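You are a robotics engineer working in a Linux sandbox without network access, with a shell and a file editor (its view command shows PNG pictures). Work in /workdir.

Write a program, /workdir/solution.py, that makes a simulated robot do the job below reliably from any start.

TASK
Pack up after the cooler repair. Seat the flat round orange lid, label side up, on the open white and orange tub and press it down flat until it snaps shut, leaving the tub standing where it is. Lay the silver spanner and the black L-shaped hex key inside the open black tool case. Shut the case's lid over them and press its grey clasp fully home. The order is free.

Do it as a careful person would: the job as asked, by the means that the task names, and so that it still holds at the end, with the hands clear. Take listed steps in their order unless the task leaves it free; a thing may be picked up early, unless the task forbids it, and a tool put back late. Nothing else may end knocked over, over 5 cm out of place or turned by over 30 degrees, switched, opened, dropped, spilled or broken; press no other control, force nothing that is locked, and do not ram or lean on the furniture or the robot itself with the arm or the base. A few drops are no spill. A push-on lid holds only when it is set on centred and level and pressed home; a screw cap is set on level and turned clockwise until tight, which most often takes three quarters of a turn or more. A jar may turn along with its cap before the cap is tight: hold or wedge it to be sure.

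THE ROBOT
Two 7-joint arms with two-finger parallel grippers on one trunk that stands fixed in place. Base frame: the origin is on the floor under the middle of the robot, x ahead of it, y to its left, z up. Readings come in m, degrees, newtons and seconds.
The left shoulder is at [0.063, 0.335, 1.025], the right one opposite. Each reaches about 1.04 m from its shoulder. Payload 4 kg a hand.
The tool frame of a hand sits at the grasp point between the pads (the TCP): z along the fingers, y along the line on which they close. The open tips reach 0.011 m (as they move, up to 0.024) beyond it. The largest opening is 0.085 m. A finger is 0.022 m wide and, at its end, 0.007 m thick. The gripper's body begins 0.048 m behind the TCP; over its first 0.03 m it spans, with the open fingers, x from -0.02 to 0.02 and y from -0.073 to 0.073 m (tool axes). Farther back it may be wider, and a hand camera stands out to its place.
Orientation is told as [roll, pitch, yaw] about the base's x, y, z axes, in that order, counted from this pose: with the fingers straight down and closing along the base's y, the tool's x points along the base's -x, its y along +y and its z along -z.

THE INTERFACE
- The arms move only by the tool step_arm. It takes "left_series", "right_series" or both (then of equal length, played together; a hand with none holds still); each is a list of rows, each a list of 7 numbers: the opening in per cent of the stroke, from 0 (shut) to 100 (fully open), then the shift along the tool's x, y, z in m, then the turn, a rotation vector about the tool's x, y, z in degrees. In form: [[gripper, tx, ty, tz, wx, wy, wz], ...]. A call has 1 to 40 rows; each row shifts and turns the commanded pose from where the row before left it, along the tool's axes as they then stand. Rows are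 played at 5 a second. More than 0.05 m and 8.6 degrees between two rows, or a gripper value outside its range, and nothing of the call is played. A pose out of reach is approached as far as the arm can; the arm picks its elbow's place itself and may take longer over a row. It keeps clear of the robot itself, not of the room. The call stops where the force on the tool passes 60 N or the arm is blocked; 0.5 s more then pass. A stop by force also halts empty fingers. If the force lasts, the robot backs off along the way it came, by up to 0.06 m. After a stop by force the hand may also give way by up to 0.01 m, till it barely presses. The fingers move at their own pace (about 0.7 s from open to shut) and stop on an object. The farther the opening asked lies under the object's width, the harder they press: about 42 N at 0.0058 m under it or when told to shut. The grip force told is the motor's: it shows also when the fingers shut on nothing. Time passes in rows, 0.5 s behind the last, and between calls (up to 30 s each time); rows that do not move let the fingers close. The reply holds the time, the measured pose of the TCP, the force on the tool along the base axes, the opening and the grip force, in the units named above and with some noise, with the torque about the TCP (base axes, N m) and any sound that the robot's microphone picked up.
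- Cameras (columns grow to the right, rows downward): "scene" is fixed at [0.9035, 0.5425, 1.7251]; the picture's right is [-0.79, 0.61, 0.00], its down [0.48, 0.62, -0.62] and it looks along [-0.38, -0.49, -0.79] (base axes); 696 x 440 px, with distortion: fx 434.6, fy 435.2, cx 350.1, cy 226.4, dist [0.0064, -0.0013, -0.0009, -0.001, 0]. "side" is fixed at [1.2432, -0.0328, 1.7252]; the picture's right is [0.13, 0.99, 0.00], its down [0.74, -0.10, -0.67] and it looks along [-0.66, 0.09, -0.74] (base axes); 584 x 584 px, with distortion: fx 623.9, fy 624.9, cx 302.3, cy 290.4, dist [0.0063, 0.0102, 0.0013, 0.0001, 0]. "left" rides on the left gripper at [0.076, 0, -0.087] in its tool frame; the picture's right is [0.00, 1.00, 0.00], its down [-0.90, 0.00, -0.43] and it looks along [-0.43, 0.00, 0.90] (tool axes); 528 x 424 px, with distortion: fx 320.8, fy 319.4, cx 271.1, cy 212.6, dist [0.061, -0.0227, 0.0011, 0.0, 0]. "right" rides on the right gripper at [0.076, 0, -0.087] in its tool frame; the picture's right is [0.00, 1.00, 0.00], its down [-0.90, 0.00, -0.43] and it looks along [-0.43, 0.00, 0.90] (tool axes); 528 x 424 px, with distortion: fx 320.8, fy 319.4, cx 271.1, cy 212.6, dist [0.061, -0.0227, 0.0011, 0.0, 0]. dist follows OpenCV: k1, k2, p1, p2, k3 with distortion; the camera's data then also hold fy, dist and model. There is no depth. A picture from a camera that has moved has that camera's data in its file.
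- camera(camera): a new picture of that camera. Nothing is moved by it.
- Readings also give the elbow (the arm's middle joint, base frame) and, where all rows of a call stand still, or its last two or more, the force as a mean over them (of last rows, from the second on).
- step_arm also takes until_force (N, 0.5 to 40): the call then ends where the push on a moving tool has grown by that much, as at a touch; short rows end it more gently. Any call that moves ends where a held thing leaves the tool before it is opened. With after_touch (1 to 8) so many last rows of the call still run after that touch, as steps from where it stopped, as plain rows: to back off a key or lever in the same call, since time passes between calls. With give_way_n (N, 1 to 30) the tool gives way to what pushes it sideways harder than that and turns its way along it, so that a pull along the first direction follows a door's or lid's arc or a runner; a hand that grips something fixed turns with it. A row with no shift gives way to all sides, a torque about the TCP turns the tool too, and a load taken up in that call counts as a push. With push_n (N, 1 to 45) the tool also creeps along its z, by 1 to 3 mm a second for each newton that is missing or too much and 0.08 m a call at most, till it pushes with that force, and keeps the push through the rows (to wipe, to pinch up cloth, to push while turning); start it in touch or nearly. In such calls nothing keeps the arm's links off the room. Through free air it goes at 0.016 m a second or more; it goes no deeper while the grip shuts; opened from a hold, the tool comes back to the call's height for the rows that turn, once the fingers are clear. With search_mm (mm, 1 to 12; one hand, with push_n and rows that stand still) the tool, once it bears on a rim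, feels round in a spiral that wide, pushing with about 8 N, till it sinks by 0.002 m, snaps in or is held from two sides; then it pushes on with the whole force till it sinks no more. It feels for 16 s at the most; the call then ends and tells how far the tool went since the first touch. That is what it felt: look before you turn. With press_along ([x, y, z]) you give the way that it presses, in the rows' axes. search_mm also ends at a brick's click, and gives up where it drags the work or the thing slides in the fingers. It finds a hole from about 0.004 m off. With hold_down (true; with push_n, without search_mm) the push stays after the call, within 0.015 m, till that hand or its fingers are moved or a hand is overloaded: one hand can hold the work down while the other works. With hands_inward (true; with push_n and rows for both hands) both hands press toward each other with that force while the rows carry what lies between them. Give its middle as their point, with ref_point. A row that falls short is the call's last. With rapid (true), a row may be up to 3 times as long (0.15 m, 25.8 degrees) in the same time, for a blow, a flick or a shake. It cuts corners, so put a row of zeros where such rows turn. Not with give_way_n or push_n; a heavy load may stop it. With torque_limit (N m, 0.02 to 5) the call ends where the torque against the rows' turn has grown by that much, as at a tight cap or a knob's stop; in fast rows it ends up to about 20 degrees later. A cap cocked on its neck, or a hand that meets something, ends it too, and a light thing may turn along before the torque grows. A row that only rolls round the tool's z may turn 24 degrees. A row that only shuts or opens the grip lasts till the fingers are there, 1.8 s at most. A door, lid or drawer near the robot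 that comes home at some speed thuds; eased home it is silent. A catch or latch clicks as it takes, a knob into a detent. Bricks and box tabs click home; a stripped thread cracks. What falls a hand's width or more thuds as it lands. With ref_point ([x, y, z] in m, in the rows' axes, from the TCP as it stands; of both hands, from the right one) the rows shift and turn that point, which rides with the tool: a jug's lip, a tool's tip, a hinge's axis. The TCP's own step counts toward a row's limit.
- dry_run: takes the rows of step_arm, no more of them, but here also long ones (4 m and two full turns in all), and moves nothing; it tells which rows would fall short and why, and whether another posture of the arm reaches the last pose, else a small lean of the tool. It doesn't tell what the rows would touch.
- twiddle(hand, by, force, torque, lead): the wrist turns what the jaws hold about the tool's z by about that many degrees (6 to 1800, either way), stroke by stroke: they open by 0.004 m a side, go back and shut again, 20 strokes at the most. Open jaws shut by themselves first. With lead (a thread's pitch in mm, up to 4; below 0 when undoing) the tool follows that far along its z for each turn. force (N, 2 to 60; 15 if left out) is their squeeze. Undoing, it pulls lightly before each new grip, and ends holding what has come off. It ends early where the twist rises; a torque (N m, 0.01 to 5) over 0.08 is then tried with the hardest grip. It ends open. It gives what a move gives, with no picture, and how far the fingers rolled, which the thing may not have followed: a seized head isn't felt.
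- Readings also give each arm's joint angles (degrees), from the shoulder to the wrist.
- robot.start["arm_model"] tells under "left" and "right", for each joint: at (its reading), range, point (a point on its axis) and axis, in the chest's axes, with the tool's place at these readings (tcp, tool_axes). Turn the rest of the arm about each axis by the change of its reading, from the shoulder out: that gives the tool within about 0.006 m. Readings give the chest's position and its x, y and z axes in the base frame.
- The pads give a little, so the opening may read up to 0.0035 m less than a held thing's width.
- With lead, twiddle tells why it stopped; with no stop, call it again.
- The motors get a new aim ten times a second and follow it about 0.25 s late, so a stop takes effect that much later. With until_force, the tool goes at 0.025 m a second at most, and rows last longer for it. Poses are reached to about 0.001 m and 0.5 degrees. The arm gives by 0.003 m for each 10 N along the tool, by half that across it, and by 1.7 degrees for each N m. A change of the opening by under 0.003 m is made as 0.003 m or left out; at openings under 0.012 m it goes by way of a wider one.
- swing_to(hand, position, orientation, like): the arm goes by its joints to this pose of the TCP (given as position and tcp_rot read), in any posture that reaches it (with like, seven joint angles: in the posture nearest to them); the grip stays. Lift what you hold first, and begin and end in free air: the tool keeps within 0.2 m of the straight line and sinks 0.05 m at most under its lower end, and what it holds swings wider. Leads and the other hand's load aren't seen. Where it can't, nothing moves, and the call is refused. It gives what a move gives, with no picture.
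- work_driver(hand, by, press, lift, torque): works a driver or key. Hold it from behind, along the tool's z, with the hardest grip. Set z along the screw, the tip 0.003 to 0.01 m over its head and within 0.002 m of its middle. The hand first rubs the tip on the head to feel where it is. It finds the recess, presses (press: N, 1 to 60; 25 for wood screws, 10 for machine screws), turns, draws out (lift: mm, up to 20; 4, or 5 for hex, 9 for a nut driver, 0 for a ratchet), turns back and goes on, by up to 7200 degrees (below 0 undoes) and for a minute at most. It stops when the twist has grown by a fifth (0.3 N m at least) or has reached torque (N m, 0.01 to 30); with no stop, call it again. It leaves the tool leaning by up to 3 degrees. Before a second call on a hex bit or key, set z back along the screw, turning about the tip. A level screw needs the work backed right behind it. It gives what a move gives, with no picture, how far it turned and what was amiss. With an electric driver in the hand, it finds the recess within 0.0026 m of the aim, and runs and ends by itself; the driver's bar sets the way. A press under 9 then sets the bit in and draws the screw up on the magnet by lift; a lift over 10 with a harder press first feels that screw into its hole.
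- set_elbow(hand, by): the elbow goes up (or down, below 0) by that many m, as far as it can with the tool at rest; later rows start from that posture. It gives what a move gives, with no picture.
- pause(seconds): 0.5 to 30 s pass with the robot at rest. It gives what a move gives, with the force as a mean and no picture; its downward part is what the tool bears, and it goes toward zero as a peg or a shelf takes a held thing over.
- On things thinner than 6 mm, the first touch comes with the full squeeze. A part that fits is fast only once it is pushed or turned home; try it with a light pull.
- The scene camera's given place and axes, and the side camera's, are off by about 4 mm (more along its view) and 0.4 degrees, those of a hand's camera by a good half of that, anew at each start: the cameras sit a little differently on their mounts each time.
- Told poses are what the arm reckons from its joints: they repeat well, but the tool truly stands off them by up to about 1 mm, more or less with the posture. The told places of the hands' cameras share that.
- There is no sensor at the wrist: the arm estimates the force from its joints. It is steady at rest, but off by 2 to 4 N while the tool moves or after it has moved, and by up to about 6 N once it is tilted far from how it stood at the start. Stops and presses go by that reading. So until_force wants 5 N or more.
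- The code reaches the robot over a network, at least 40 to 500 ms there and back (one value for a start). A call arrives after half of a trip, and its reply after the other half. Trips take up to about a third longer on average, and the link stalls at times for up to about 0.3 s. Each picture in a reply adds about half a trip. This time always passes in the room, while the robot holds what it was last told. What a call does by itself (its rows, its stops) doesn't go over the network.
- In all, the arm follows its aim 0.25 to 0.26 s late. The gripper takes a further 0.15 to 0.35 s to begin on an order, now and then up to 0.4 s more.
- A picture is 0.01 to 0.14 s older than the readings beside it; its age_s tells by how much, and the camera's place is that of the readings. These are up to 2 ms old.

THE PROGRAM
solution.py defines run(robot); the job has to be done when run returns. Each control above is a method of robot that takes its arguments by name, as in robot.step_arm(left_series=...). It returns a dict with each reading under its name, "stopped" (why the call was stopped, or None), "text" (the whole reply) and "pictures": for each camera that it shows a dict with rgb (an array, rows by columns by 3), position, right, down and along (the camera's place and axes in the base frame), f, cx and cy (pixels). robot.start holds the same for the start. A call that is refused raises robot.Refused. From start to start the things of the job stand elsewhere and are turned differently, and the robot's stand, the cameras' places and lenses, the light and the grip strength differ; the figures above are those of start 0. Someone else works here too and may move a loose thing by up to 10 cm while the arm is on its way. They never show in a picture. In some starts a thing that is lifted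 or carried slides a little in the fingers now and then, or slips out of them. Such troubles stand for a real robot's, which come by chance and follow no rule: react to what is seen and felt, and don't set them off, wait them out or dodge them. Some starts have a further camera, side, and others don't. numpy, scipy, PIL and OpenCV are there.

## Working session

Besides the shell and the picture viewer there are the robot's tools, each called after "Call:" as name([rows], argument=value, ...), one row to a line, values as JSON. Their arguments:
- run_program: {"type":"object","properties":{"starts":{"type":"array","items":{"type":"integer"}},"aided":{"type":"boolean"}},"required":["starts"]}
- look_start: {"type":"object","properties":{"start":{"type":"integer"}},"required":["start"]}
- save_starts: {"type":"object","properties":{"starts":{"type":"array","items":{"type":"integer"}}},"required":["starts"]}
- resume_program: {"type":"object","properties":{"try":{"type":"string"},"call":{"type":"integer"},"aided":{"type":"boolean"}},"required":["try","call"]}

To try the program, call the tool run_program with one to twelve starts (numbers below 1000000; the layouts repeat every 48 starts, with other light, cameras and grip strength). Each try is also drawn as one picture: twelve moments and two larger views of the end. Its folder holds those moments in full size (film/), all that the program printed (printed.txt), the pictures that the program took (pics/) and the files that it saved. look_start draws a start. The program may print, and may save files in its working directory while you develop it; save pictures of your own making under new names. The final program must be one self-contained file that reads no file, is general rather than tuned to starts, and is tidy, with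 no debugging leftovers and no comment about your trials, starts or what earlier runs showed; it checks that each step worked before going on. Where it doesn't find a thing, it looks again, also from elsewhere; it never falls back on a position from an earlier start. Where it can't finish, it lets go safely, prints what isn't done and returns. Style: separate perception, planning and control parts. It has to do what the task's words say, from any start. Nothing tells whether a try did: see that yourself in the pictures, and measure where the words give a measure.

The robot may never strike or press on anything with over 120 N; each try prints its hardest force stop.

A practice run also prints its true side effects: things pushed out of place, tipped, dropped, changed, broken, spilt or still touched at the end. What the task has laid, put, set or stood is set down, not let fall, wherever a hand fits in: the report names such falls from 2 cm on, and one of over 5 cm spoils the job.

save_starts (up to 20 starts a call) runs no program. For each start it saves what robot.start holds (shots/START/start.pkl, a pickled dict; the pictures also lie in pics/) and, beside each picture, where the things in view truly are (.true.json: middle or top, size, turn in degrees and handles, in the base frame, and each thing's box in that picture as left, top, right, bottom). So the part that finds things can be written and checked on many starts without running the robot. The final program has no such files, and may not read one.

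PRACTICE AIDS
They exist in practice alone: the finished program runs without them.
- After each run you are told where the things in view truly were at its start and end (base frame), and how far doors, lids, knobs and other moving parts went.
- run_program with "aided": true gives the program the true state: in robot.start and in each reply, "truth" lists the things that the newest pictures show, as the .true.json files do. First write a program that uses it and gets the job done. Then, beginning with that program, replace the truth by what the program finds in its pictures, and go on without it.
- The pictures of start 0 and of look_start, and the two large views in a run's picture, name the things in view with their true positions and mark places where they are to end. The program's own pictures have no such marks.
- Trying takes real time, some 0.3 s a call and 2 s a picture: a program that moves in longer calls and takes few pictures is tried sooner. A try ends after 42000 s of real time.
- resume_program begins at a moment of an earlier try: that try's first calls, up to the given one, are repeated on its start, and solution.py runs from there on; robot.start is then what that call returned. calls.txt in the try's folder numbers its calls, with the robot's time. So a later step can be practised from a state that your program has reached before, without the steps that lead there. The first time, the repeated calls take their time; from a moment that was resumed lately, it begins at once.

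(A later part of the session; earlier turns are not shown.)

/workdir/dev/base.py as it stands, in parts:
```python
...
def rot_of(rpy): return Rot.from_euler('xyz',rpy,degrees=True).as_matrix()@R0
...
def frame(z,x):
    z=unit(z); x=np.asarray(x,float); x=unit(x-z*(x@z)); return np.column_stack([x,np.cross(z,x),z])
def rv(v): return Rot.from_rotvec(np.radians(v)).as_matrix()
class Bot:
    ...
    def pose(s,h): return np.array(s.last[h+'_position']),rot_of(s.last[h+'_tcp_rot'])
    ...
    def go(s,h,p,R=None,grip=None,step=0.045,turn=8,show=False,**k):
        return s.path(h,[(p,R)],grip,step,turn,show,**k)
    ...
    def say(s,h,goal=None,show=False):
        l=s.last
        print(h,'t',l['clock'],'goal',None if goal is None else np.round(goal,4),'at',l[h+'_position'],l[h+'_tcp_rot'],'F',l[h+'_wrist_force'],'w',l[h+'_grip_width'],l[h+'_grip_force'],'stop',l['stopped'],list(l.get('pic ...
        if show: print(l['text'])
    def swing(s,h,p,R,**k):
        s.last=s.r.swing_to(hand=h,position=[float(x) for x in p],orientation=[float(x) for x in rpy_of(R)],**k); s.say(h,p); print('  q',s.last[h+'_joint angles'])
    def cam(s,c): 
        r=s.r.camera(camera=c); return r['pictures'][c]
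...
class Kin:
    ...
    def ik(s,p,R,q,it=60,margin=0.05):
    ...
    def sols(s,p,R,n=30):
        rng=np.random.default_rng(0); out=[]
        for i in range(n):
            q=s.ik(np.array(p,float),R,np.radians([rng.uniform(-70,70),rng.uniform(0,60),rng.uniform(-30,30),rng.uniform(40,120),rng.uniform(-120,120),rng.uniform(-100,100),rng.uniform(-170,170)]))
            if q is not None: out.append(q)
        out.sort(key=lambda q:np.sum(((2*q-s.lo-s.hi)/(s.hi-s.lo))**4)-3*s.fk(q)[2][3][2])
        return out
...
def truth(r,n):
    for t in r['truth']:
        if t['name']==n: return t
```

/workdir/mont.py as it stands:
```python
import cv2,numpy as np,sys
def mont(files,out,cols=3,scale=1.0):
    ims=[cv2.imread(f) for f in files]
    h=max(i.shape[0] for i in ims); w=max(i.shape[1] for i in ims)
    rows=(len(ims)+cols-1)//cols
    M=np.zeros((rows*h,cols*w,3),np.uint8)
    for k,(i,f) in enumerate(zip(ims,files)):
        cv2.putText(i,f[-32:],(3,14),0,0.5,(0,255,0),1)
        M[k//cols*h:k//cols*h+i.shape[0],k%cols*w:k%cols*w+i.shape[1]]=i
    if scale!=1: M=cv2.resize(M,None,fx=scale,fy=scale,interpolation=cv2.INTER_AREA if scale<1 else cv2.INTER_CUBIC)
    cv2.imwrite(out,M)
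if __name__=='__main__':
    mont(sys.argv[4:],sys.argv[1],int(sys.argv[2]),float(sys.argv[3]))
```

Call:
run_program(starts=[0], aided=true)

```text
start 0: the program ran to its end; ended at 37 s after 24 calls; force stops 0; side effects: none; picture: runs/005_start0/film.png
truly, at the start (base frame, m): hand cleaner tub middle [0.891, 0.255, 0.925], turned 29.0 degrees; spanner middle [0.73, -0.285, 0.883], turned 25.0 degrees; tool case top [0.646, 0.104, 0.884], turned -73.0 degrees; hex key middle [0.575, -0.242, 0.882], turned -22.0 degrees; tool case lid middle [0.615, 0.206, 1.01], turned to 92.1 degrees (shut 0.0, open 105.0); tool case clasp middle [0.68, -0.009, 0.889], turned to 75.0 degrees (shut 0.0, open 75.0); lid middle [0.57, 0.32, 0.885], turned -90.0 degrees
truly, at the end (base frame, m): hand cleaner tub middle [0.891, 0.255, 0.925], turned 29.0 degrees; spanner middle [0.73, -0.285, 0.883], turned 25.0 degrees; tool case top [0.646, 0.104, 0.884], turned -73.0 degrees; hex key middle [0.575, -0.242, 0.882], turned -22.0 degrees; tool case lid middle [0.615, 0.206, 1.01], turned to 92.1 degrees (shut 0.0, open 105.0); tool case clasp middle [0.68, -0.009, 0.889], turned to 75.0 degrees (shut 0.0, open 75.0); lid middle [0.574, 0.32, 0.885], turned -90.0 degrees; tool case middle [0.63, 0.096, 0.893], turned -73.0 degrees
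truly, parts that move: tool case lid turns from 0 (shut) to 105 (open) degrees: 92.1 at the start, 92.1 to 92.1 on the way, 92.1 at the end; tool case clasp turns from 0 (shut) to 75 (open) degrees: 75 at the start, 75 to 75 on the way, 75 at the end
7, -0.1196, 1.2264]
right_tcp_rot: [0.1, 0.0, 0.0]
right_wrist_force: [0.8, -2.0, 1.1]
right_moment: [0.3, 0.17, 0.03]
right_grip_width: 0.0851
right_grip_force: 0.0
right_joint angles: [32.5, 8.9, -3.4, 63.5, 0.5, 107.6, 144.4]
right_elbow: [0.117, -0.3001, 1.4409]
left joints allow a turn about the tool's z of: [220.0, -220.0]
chest position: [-0.0, 0.0002, 1.0247]
chest axes: [[1.0, 0.0, 0.0], [0.0, 1.0, 0.0], [0.0, 0.0, 1.0]]
stopped in row 6 (left hand): the force on the tool changed by as much as was asked; the commanded pose now lies on the row's line, as far along as the tool got
left t 20.4 goal None at [0.571, 0.3202, 0.9135] [-0.1, 0.0, -179.8] F [-1.1, -0.4, -0.9] w 0.0 34.0 stop None []
left t 21.2 goal [0.57 0.32 0.93] at [0.5685, 0.3202, 0.9299] [-0.1, 0.0, -179.8] F [-0.4, -0.4, -0.7] w 0.0 33.9 stop None []
left t 22.3 goal [0.5171 0.32   0.93  ] at [0.5179, 0.3202, 0.9305] [0.2, 0.3, 179.9] F [0.2, 0.4, -0.4] w 0.0801 0.2 stop None []
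left t 23.7 goal [0.5171 0.32   0.8935] at [0.5171, 0.3201, 0.8934] [-0.1, -0.3, 179.9] F [-0.7, 0.3, -0.8] w 0.0851 0.1 stop None []
left t 25.3 goal [0.5171 0.32   0.8945] at [0.5168, 0.32, 0.8946] [0.2, 0.1, 179.9] F [-0.9, 0.1, -1.0] w 0.0819 0.1 stop None []
left t 26.9 goal None at [0.5168, 0.3199, 0.8945] [0.2, 0.1, 179.9] F [-1.0, 0.1, -1.1] w 0.0819 0.1 stop None []
{'name': 'lid', 'centre': [0.571, 0.32, 0.885], 'size': [0.118, 0.118, 0.01], 'yaw': -90.0, 'tilt': 0, 'foot_top_z': [0.88, 0.889]}
left t 28.3 goal [0.5171 0.32   0.8945] at [0.5169, 0.3199, 0.8945] [-0.1, -0.3, 179.9] F [-1.3, 0.2, -1.2] w 0.078 0.0 stop None []
left t 29.9 goal None at [0.5169, 0.3199, 0.8945] [-0.1, -0.3, 179.9] F [-1.2, 0.3, -1.1] w 0.078 0.0 stop None []
{'name': 'lid', 'centre': [0.572, 0.319, 0.885], 'size': [0.118, 0.118, 0.01], 'yaw': -90.0, 'tilt': 0, 'foot_top_z': [0.88, 0.889]}
left t 31.3 goal [0.5171 0.32   0.8945] at [0.5169, 0.3199, 0.895] [0.1, 0.1, -179.7] F [-0.9, -0.1, 0.1] w 0.0752 0.8 stop None []
left t 32.9 goal None at [0.5169, 0.3199, 0.895] [0.1, 0.1, -179.7] F [-0.9, 0.1, 0.3] w 0.0752 0.1 stop None []
{'name': 'lid', 'centre': [0.573, 0.319, 0.885], 'size': [0.118, 0.118, 0.01], 'yaw': -90.0, 'tilt': 0, 'foot_top_z': [0.88, 0.889]}
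left t 34.6 goal [0.5171 0.32   0.91  ] at [0.5174, 0.3201, 0.9094] [0.2, 0.2, 179.9] F [-1.6, 0.3, -1.0] w 0.0752 0.1 stop None []
{'name': 'lid', 'centre': [0.574, 0.32, 0.885], 'size': [0.118, 0.118, 0.01], 'yaw': -90.0, 'tilt': 0, 'foot_top_z': [0.88, 0.889]}
```

```bash
cd /workdir; cut -c1-250 runs/005_start0/printed.txt | grep -v '^right\|^chest' | head -60; python3 mont.py tmp/m1.png 4 0.8 $(ls runs/005_start0/pics/*.png | grep -v 000_)
```

```text
left t 8.5 goal [0.45 0.33 1.2 ] at [0.45, 0.3298, 1.2004] [0.2, 0.1, -180.0] F [-0.9, -0.3, 1.4] w 0.0851 0.1 stop None []
  q [2.1, 11.4, 3.3, 65.3, -0.9, 103.3, 0.9]
[  1.50875112  11.46567047   2.30994766  65.21232063  -0.46813676
 103.33056897   0.63166008]
left t 10.8 goal [0.5  0.42 0.93] at [0.4986, 0.4212, 0.9293] [-0.2, -0.2, 180.0] F [-1.4, -0.3, 0.1] w 0.0 33.6 stop None []
left t 11.6 goal [0.5  0.42 0.93] at [0.5011, 0.4198, 0.9308] [-0.3, -0.1, 179.9] F [-1.7, -0.1, -0.4] w 0.0 33.7 stop None []
left t 14.1 goal [0.5  0.42 0.89] at [0.5001, 0.4197, 0.9041] [0.0, 0.2, 179.9] F [-1.1, 0.9, 0.9] w 0.0 34.0 stop stopped in row 9 (left hand): the force on the tool changed by as much as was asked; the commanded pose now lies on the row's line, as 
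clock: 14.1
left_position: [0.5001, 0.4197, 0.9041]
left_tcp_rot: [0.0, 0.2, 179.9]
left_wrist_force: [-1.1, 0.9, 0.9]
left_moment: [-0.07, -0.03, 0.06]
left_grip_width: 0.0
left_grip_force: 34.0
left_joint angles: [-8.2, 27.3, 5.2, 98.7, -3.1, 53.8, 14.6]
left_elbow: [0.2509, 0.363, 1.3979]
left joints allow a turn about the tool's z of: [220.0, -240.0]
stopped in row 9 (left hand): the force on the tool changed by as much as was asked; the commanded pose now lies on the row's line, as far along as the tool got
left t 15.3 goal None at [0.5002, 0.4197, 0.9042] [0.0, 0.3, 179.9] F [-0.8, 0.8, 0.1] w 0.0 33.3 stop None []
left t 16.1 goal [0.5  0.42 0.93] at [0.5003, 0.4203, 0.9298] [0.4, 0.1, 179.9] F [-0.6, 1.0, -0.8] w 0.0 33.7 stop None []
left t 17.3 goal [0.57 0.32 0.93] at [0.5706, 0.3197, 0.9292] [-0.5, -0.2, -179.8] F [-0.4, 0.4, -1.1] w 0.0 34.0 stop None []
left t 19.3 goal [0.57 0.32 0.89] at [0.5709, 0.3204, 0.9135] [-0.1, 0.0, -179.8] F [-1.3, -0.4, -0.6] w 0.0 34.3 stop stopped in row 6 (left hand): the force on the tool changed by as much as was asked; the commanded pose now lies on the row's line,
clock: 19.3
left_position: [0.5709, 0.3204, 0.9135]
left_tcp_rot: [-0.1, 0.0, -179.8]
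left_wrist_force: [-1.3, -0.4, -0.6]
left_moment: [0.11, -0.18, 0.06]
left_grip_width: 0.0
left_grip_force: 34.3
left_joint angles: [3.5, 33.9, 4.2, 84.8, -2.6, 61.4, 1.0]
left_elbow: [0.295, 0.3208, 1.374]
left joints allow a turn about the tool's z of: [220.0, -220.0]
stopped in row 6 (left hand): the force on the tool changed by as much as was asked; the commanded pose now lies on the row's line, as far along as the tool got
left t 20.4 goal None at [0.571, 0.3202, 0.9135] [-0.1, 0.0, -179.8] F [-1.1, -0.4, -0.9] w 0.0 34.0 stop None []
left t 21.2 goal [0.57 0.32 0.93] at [0.5685, 0.3202, 0.9299] [-0.1, 0.0, -179.8] F [-0.4, -0.4, -0.7] w 0.0 33.9 stop None []
left t 22.3 goal [0.5171 0.32   0.93  ] at [0.5179, 0.3202, 0.9305] [0.2, 0.3, 179.9] F [0.2, 0.4, -0.4] w 0.0801 0.2 stop None []
left t 23.7 goal [0.5171 0.32   0.8935] at [0.5171, 0.3201, 0.8934] [-0.1, -0.3, 179.9] F [-0.7, 0.3, -0.8] w 0.0851 0.1 stop None []
left t 25.3 goal [0.5171 0.32   0.8945] at [0.5168, 0.32, 0.8946] [0.2, 0.1, 179.9] F [-0.9, 0.1, -1.0] w 0.0819 0.1 stop None []
left t 26.9 goal None at [0.5168, 0.3199, 0.8945] [0.2, 0.1, 179.9] F [-1.0, 0.1, -1.1] w 0.0819 0.1 stop None []
{'name': 'lid', 'centre': [0.571, 0.32, 0.885], 'size': [0.118, 0.118, 0.01], 'yaw': -90.0, 'tilt': 0, 'foot_top_z': [0.88, 0.889]}
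left t 28.3 goal [0.5171 0.32   0.8945] at [0.5169, 0.3199, 0.8945] [-0.1, -0.3, 179.9] F [-1.3, 0.2, -1.2] w 0.078 0.0 stop None []
left t 29.9 goal None at [0.5169, 0.3199, 0.8945] [-0.1, -0.3, 179.9] F [-1.2, 0.3, -1.1] w 0.078 0.0 stop None []
{'name': 'lid', 'centre': [0.572, 0.319, 0.885], 'size': [0.118, 0.118, 0.01], 'yaw': -90.0, 'tilt': 0, 'foot_top_z': [0.88, 0.889]}
left t 31.3 goal [0.5171 0.32   0.8945] at [0.5169, 0.3199, 0.895] [0.1, 0.1, -179.7] F [-0.9, -0.1, 0.1] w 0.0752 0.8 stop None []
left t 32.9 goal None at [0.5169, 0.3199, 0.895] [0.1, 0.1, -179.7] F [-0.9, 0.1, 0.3] w 0.0752 0.1 stop None []
{'name': 'lid', 'centre': [0.573, 0.319, 0.885], 'size': [0.118, 0.118, 0.01], 'yaw': -90.0, 'tilt': 0, 'foot_top_z': [0.88, 0.889]}
left t 34.6 goal [0.5171 0.32   0.91  ] at [0.5174, 0.3201, 0.9094] [0.2, 0.2, 179.9] F [-1.6, 0.3, -1.0] w 0.0752 0.1 stop None []
{'name': 'lid', 'centre': [0.574, 0.32, 0.885], 'size': [0.118, 0.118, 0.01], 'yaw': -90.0, 'tilt': 0, 'foot_top_z': [0.88, 0.889]}
```

View /workdir/tmp/m1.png

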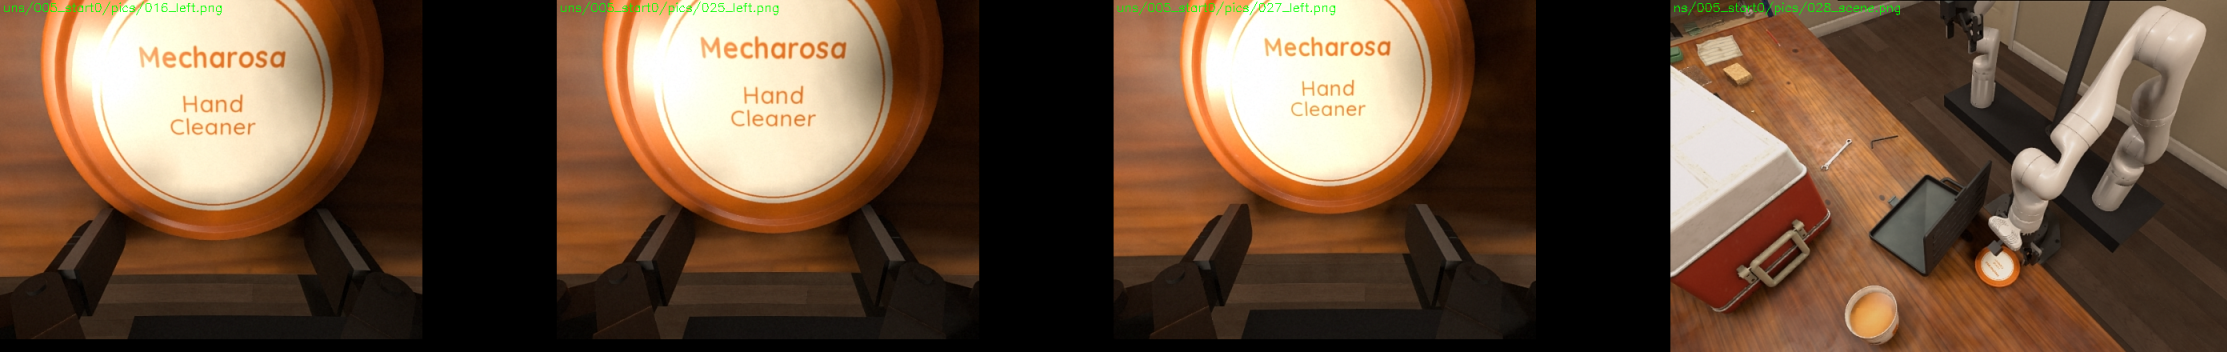

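```bash
cd /workdir; cat >> dev/base.py <<'E'
class Cam:
    def __init__(s,d):
        s.rgb=d.get('rgb'); s.p=np.array(d['position'],float)
        s.R=Rot.from_matrix(np.column_stack([d['right'],d['down'],d['along']])).as_matrix()
        s.K=np.array([[d['f'],0,d['cx']],[0,d.get('fy',d['f']),d['cy']],[0,0,1.]]); s.dist=np.array(d.get('dist',[0]*5),float)
    def proj(s,P):
        P=np.asarray(P,float); c=(P-s.p)@s.R; z=np.maximum(c[...,2],1e-3); x=c[...,0]/z; y=c[...,1]/z
        r=np.minimum(x*x+y*y,2); k1,k2,p1,p2,k3=s.dist; g=1+r*(k1+r*(k2+r*k3))
        return np.stack([s.K[0,0]*(x*g+2*p1*x*y+p2*(r+2*x*x))+s.K[0,2],s.K[1,1]*(y*g+p1*(r+2*y*y)+2*p2*x*y)+s.K[1,2]],-1)
    def ray(s,uv):
        n=cv2.undistortPoints(np.array(uv,float).reshape(-1,1,2),s.K,s.dist).reshape(-1,2)
        return np.c_[n,np.ones(len(n))]@s.R.T
    def hit(s,uv,z):
        r=s.ray(uv); return s.p+r*((z-s.p[2])/r[:,2])[:,None]
    def top(s,z,x0,x1,y0,y1,res):
        X,Y=np.meshgrid(np.arange(x1,x0,-res),np.arange(y1,y0,-res),indexing='ij')
        uv=s.proj(np.stack([X,Y,np.full_like(X,z)],-1)).astype(np.float32)
        return cv2.remap(s.rgb,uv[...,0],uv[...,1],cv2.INTER_LINEAR)
def load(f):
    import json
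    d=json.load(open(f.replace('.png','.json'))); d['rgb']=cv2.imread(f)[...,::-1].copy(); return Cam(d)
E
cat > tmp/t.py <<'E'
exec(open('dev/base.py').read())
ims=[]
for i in range(36):
    c=load(f'shots/{i}/pics/000_right.png')
    T=c.top(0.88,0.2,0.7,-0.5,-0.2,0.001).astype(float)
    g=np.median(T[...,0],axis=1); d=g[:-4]-g[4:]; e=0.7-(np.argmax(d)+2)*0.001
    print(i,round(e,3),end='; ')
for i in (0,1,8,18,29,10):
    row=[]
    for n in('scene','side'):
        c=load(f'shots/{i}/pics/000_{n}.png'); T=c.top(0.88,0.0,1.5,-1,1,0.004).copy()
        for x in np.arange(0,1.5,0.2): cv2.line(T,(0,int((1.5-x)/0.004)),(8,int((1.5-x)/0.004)),(0,255,0)); cv2.putText(T,f'{x:.1f}',(10,int((1.5-x)/0.004)+4),0,0.4,(0,255,0))
        for y in np.arange(-1,1,0.2): cv2.putText(T,f'|{y:.1f}',(int((1-y)/0.004)-2,370),0,0.4,(0,255,0))
        ims.append(T)
cv2.imwrite('tmp/m1.png',np.vstack([np.hstack(ims[i:i+4]) for i in (0,4,8)])[...,::-1])
c=load('shots/0/pics/000_side.png'); print(c.hit([[246,175],[108,220],[385,196],[55,250],[445,215],[62,182],[420,153]],0.74))
E
python3 tmp/t.py
```

```text
0 0.226; 1 0.231; 2 0.207; 3 0.478; 4 0.223; 5 0.428; 6 0.429; 7 0.43; 8 0.43; 9 0.379; 10 0.43; 11 0.382; 12 0.427; 13 0.428; 14 0.38; 15 0.433; 16 0.428; 17 0.433; 18 0.43; 19 0.431; 20 0.426; 21 0.479; 22 0.224; 23 0.379; 24 0.229; 25 0.427; 26 0.478; 27 0.376; 28 0.427; 29 0.228; 30 0.427; 31 0.43; 32 0.429; 33 0.209; 34 0.427; 35 0.429; [[-0.04209727 -0.00365148  0.74      ]
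 [ 0.08491888 -0.33885666  0.74      ]
 [ 0.0864427   0.32829784  0.74      ]
 [ 0.17159863 -0.44953107  0.74      ]
 [ 0.17422989  0.45411851  0.74      ]
 [-0.07562913 -0.46334799  0.74      ]
 [-0.07390546  0.45901555  0.74      ]]
```

View /workdir/tmp/m1.png

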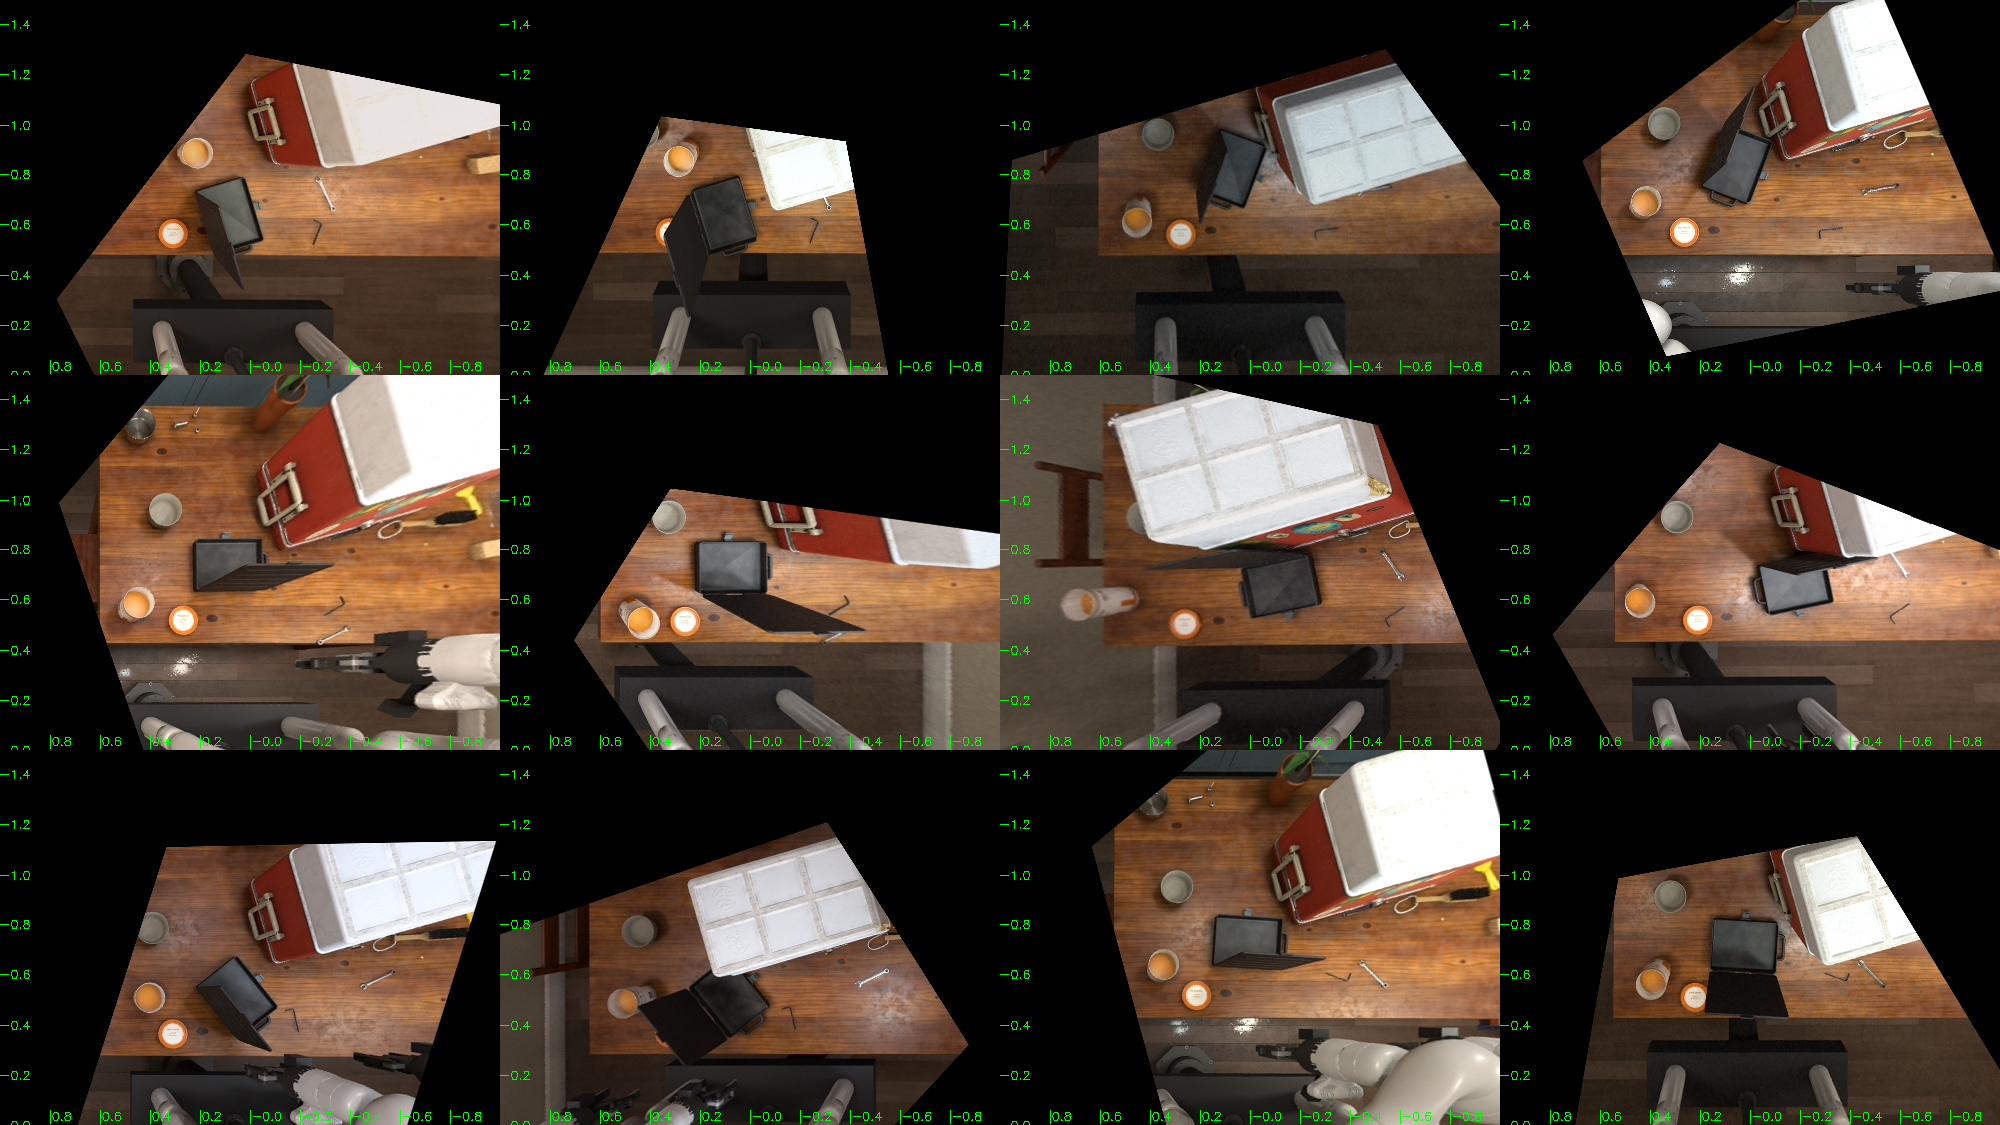

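```bash
cd /workdir; cat >> dev/base.py <<'E'
def side(yaw,dip=0):
    z=np.array([np.cos(np.radians(yaw)),np.sin(np.radians(yaw)),0]); x=np.cross([0,0,1],z)
    return rv(x*dip)@frame(z,x)
def sw(b,k,h,p,R,near=None):
    q=k.sols(p,R)[0] if near is None else k.ik(np.array(p),R,np.radians(near),200)
    b.swing(h,p,R,like=[float(x) for x in np.degrees(q)])
def wait(b,h,t=0.5,n=None):
    b.last=b.r.pause(seconds=t); b.say(h)
    if n: print('   ',truth(b.last,n))
E
cat > dev/e3.py <<'E'
def run(robot):
    b=Bot(robot); h='left'; k=Kin(robot.start,h); kr=Kin(robot.start,'right')
    c=np.array(truth(robot.start,'lid')['centre']); edge=c[0]-0.09
    tub=np.array(truth(robot.start,'hand cleaner tub')['centre'])
    R=rot_of([0,0,180])
    sw(b,kr,'right',[0.3,-0.55,1.22],rot_of([0,0,150]))
    sw(b,k,h,[0.42,0.27,1.2],R)
    b.go(h,[*c[:2],0.93],R,grip=0)
    b.go(h,[*c[:2],0.90],R,until_force=6,step=0.004)
    z=b.pose(h)[0][2]
    b.go(h,[*c[:2],z-0.0015],R); wait(b,h)
    b.go(h,[edge+0.024,c[1],z-0.0015],R,step=0.008); wait(b,h,n='lid')
    b.go(h,[edge+0.024,c[1],z+0.02],R,step=0.01)
    b.go(h,[edge-0.03,c[1],1.05],R,grip=50)
    b.cam(h); wait(b,h,n='lid')
    c=np.array(truth(b.last,'lid')['centre']); c[2]=0.886
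    S=side(50); a=np.radians(25); u=np.array([np.cos(a),np.sin(a),0])
    tip=c-u*(0.059-0.012); g=tip-S[:,2]*0.0244
    sw(b,k,h,g-0.06*S[:,2]+[0,0,0.1],S,near=[65,66,0,120,60,84,85])
    b.go(h,g-0.06*S[:,2],S,grip=45)
    b.cam(h)
    b.go(h,g,S,step=0.015); b.cam(h)
    b.go(h,g,S,grip=0); wait(b,h,1,'lid'); b.cam(h)
    b.go(h,g+[0,0,0.03],S,step=0.01); b.cam(h); b.cam('scene'); wait(b,h,1,'lid')
    b.go(h,g+[0,0,0.13],S,step=0.02);wait(b,h,1,'lid')
    off=c-g
    b.go(h,np.r_[tub[:2],1.0]-off,S,step=0.02);wait(b,h,1,'lid'); b.cam(h); b.cam('scene'); b.cam('side')
E
cat dev/base.py dev/e3.py > solution.py
cat > last.sh <<'E'
#!/bin/bash
# prints last run's output and builds montage
d=$(ls -d runs/*_start* | tail -1); echo $d
cut -c1-${1:-230} $d/printed.txt
python3 mont.py tmp/m1.png ${2:-3} ${3:-1} $(ls $d/pics/*.png | grep -v 000_)
E
chmod +x last.sh
```

```text
(no output)
```

Call:
run_program(starts=[18], aided=true)

```text
start 18: the program ran to its end; ended at 55 s after 31 calls; force stops 0; side effects: filler/cap is still touched; picture: runs/006_start18/film.png
truly, at the start (base frame, m): hand cleaner tub middle [0.617, 0.458, 0.925], turned 171.0 degrees; spanner middle [0.746, -0.582, 0.883], turned -144.0 degrees; tool case top [0.665, -0.162, 0.884], turned -169.0 degrees; hex key middle [0.54, -0.596, 0.882], turned 123.0 degrees; tool case lid middle [0.769, -0.141, 1.01], turned to 92.1 degrees (shut 0.0, open 105.0); tool case clasp middle [0.55, -0.185, 0.889], turned to 75.0 degrees (shut 0.0, open 75.0); lid middle [0.52, 0.22, 0.885], turned -90.0 degrees
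truly, at the end (base frame, m): hand cleaner tub middle [0.617, 0.458, 0.925], turned 171.0 degrees; spanner middle [0.746, -0.582, 0.883], turned -144.0 degrees; tool case top [0.665, -0.162, 0.884], turned -169.0 degrees; hex key middle [0.54, -0.596, 0.882], turned 123.0 degrees; tool case lid middle [0.769, -0.141, 1.01], turned to 92.1 degrees (shut 0.0, open 105.0); tool case clasp middle [0.55, -0.185, 0.889], turned to 75.0 degrees (shut 0.0, open 75.0); lid middle [0.617, 0.459, 0.998], turned -90.0 degrees; stoneware bowl middle [0.93, 0.31, 0.903], turned -90.0 degrees
truly, parts that move: tool case lid turns from 0 (shut) to 105 (open) degrees: 92.1 at the start, 92.1 to 92.1 on the way, 92.1 at the end; tool case clasp turns from 0 (shut) to 75 (open) degrees: 75 at the start, 75 to 75 on the way, 75 at the end
t t 27.9 goal [0.454  0.22   0.9335] at [0.4528, 0.2197, 0.9291] [-0.1, -0.1, -179.8] F [-1.3, 0.4, 0.4] w 0.0 16.0 stop None []
left t 29.1 goal [0.4  0.22 1.05] at [0.3996, 0.22, 1.0501] [0.0, 0.2, 179.7] F [-1.0, -0.1, -0.5] w 0.0428 0.0 stop None []
left t 30.3 goal None at [0.3997, 0.22, 1.0501] [0.0, 0.0, 179.7] F [-0.9, -0.1, -0.2] w 0.0428 0.1 stop None []
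    {'name': 'lid', 'centre': [0.458, 0.221, 0.885], 'size': [0.118, 0.118, 0.01], 'yaw': -90.0, 'tilt': 0, 'foot_top_z': [0.88, 0.889]}
left t 37.2 goal [0.3612 0.1365 0.986 ] at [0.3613, 0.1371, 0.9858] [90.0, 0.0, -39.9] F [-5.9, 2.7, -0.1] w 0.0428 0.1 stop None []
  q [72.9, 52.8, -5.2, 107.1, 56.5, 105.0, 104.4]
left t 38.5 goal [0.3612 0.1365 0.886 ] at [0.3613, 0.1361, 0.8856] [90.1, 0.0, -39.9] F [-5.8, 1.1, 0.0] w 0.0388 0.2 stop None []
left t 40.2 goal [0.3997 0.1824 0.886 ] at [0.3988, 0.1826, 0.8862] [90.0, 0.0, -39.9] F [-6.3, 2.3, -0.1] w 0.0388 0.1 stop None []
left t 41.6 goal [0.3997 0.1824 0.886 ] at [0.3999, 0.1818, 0.8864] [90.0, 0.0, -40.4] F [-6.3, 2.7, -0.3] w 0.0095 23.2 stop None []
left t 43.1 goal None at [0.3999, 0.1818, 0.8863] [90.0, 0.0, -40.4] F [-6.3, 2.8, 0.0] w 0.0095 22.8 stop None []
    {'name': 'lid', 'centre': [0.458, 0.221, 0.886], 'size': [0.118, 0.118, 0.01], 'yaw': -90.0, 'tilt': 1, 'foot_top_z': [0.88, 0.891]}
left t 44.4 goal [0.3997 0.1824 0.916 ] at [0.3997, 0.1828, 0.9158] [90.0, 0.1, -39.9] F [-5.7, 2.8, -0.9] w 0.0095 22.3 stop None []
left t 46.2 goal None at [0.3997, 0.1826, 0.9156] [90.0, 0.1, -39.9] F [-5.8, 2.7, -0.9] w 0.0095 22.5 stop None []
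    {'name': 'lid', 'centre': [0.457, 0.222, 0.915], 'size': [0.118, 0.118, 0.01], 'yaw': -90.0, 'tilt': 1, 'foot_top_z': [0.909, 0.92]}
left t 48.0 goal [0.3997 0.1824 1.016 ] at [0.4003, 0.1829, 1.016] [90.0, 0.1, -40.0] F [-5.1, 2.3, -0.6] w 0.0095 23.1 stop None []
left t 49.5 goal None at [0.4002, 0.1829, 1.0158] [90.0, 0.1, -40.0] F [-5.2, 2.3, -0.5] w 0.0095 22.9 stop None []
    {'name': 'lid', 'centre': [0.458, 0.223, 1.015], 'size': [0.118, 0.118, 0.01], 'yaw': -90.0, 'tilt': 1, 'foot_top_z': [1.009, 1.021]}
left t 53.2 goal [0.5587 0.4194 1.    ] at [0.5592, 0.4195, 0.9985] [89.9, -0.3, -39.8] F [-5.1, 1.1, 0.0] w 0.0095 22.8 stop None []
left t 54.8 goal None at [0.5592, 0.4192, 0.9987] [89.9, -0.3, -39.8] F [-5.1, 1.1, 0.2] w 0.0095 23.4 stop None []
    {'name': 'lid', 'centre': [0.617, 0.459, 0.998], 'size': [0.118, 0.118, 0.01], 'yaw': -90.0, 'tilt': 1, 'foot_top_z': [0.991, 1.004]}
```

```bash
cd /workdir; ./last.sh | head -24; tail -3 runs/006*/calls.txt
```

```text
runs/006_start18
right t 7.7 goal [ 0.3  -0.55  1.22] at [0.3, -0.5501, 1.2201] [-0.1, 0.2, 150.3] F [0.9, 1.4, 0.1] w 0.0853 0.1 stop None []
  q [-14.6, 2.5, 30.6, 72.2, -1.4, 105.5, 15.0]
left t 16.2 goal [0.42 0.27 1.2 ] at [0.4196, 0.2701, 1.2001] [0.0, -0.1, 180.0] F [-2.0, 0.4, -0.3] w 0.0853 0.0 stop None []
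  q [7.4, 8.0, -2.2, 69.5, 0.3, 102.6, -9.5]
left t 18.9 goal [0.52 0.22 0.93] at [0.5216, 0.2197, 0.9312] [0.0, 0.0, -179.9] F [-1.5, 1.4, -0.4] w 0.0 16.9 stop None []
left t 20.7 goal [0.52 0.22 0.9 ] at [0.5209, 0.2193, 0.9135] [0.0, -0.1, -179.9] F [0.1, 0.9, 1.7] w 0.0 12.7 stop stopped in row 6 (left hand): the force on the tool changed by as much as was asked; the commanded pose now lies o
left t 21.5 goal [0.52  0.22  0.912] at [0.5199, 0.2202, 0.9136] [0.1, 0.1, -179.9] F [0.5, 0.8, 4.8] w 0.0 13.5 stop None []
left t 22.6 goal None at [0.5197, 0.2203, 0.9135] [0.1, 0.1, -179.9] F [0.4, 0.6, 4.9] w 0.0 12.9 stop None []
left t 24.9 goal [0.454 0.22  0.912] at [0.4561, 0.2208, 0.9136] [0.0, 0.5, 179.7] F [2.3, 0.5, 8.1] w 0.0 13.3 stop None []
left t 26.0 goal None at [0.4551, 0.221, 0.9134] [0.0, 0.3, 179.7] F [1.2, 0.5, 7.0] w 0.0 13.2 stop None []
    {'name': 'lid', 'centre': [0.458, 0.221, 0.885], 'size': [0.118, 0.118, 0.01], 'yaw': -90.0, 'tilt': 0, 'foot_top_z': [0.88, 0.89]}
left t 27.9 goal [0.454  0.22   0.9335] at [0.4528, 0.2197, 0.9291] [-0.1, -0.1, -179.8] F [-1.3, 0.4, 0.4] w 0.0 16.0 stop None []
left t 29.1 goal [0.4  0.22 1.05] at [0.3996, 0.22, 1.0501] [0.0, 0.2, 179.7] F [-1.0, -0.1, -0.5] w 0.0428 0.0 stop None []
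left t 30.3 goal None at [0.3997, 0.22, 1.0501] [0.0, 0.0, 179.7] F [-0.9, -0.1, -0.2] w 0.0428 0.1 stop None []
    {'name': 'lid', 'centre': [0.458, 0.221, 0.885], 'size': [0.118, 0.118, 0.01], 'yaw': -90.0, 'tilt': 0, 'foot_top_z': [0.88, 0.889]}
left t 37.2 goal [0.3612 0.1365 0.986 ] at [0.3613, 0.1371, 0.9858] [90.0, 0.0, -39.9] F [-5.9, 2.7, -0.1] w 0.0428 0.1 stop None []
  q [72.9, 52.8, -5.2, 107.1, 56.5, 105.0, 104.4]
left t 38.5 goal [0.3612 0.1365 0.886 ] at [0.3613, 0.1361, 0.8856] [90.1, 0.0, -39.9] F [-5.8, 1.1, 0.0] w 0.0388 0.2 stop None []
left t 40.2 goal [0.3997 0.1824 0.886 ] at [0.3988, 0.1826, 0.8862] [90.0, 0.0, -39.9] F [-6.3, 2.3, -0.1] w 0.0388 0.1 stop None []
left t 41.6 goal [0.3997 0.1824 0.886 ] at [0.3999, 0.1818, 0.8864] [90.0, 0.0, -40.4] F [-6.3, 2.7, -0.3] w 0.0095 23.2 stop None []
left t 43.1 goal None at [0.3999, 0.1818, 0.8863] [90.0, 0.0, -40.4] F [-6.3, 2.8, 0.0] w 0.0095 22.8 stop None []
    {'name': 'lid', 'centre': [0.458, 0.221, 0.886], 'size': [0.118, 0.118, 0.01], 'yaw': -90.0, 'tilt': 1, 'foot_top_z': [0.88, 0.891]}
left t 44.4 goal [0.3997 0.1824 0.916 ] at [0.3997, 0.1828, 0.9158] [90.0, 0.1, -39.9] F [-5.7, 2.8, -0.9] w 0.0095 22.3 stop None []
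29 54.9 s camera
30 55.0 s camera
31 55.1 s camera
```

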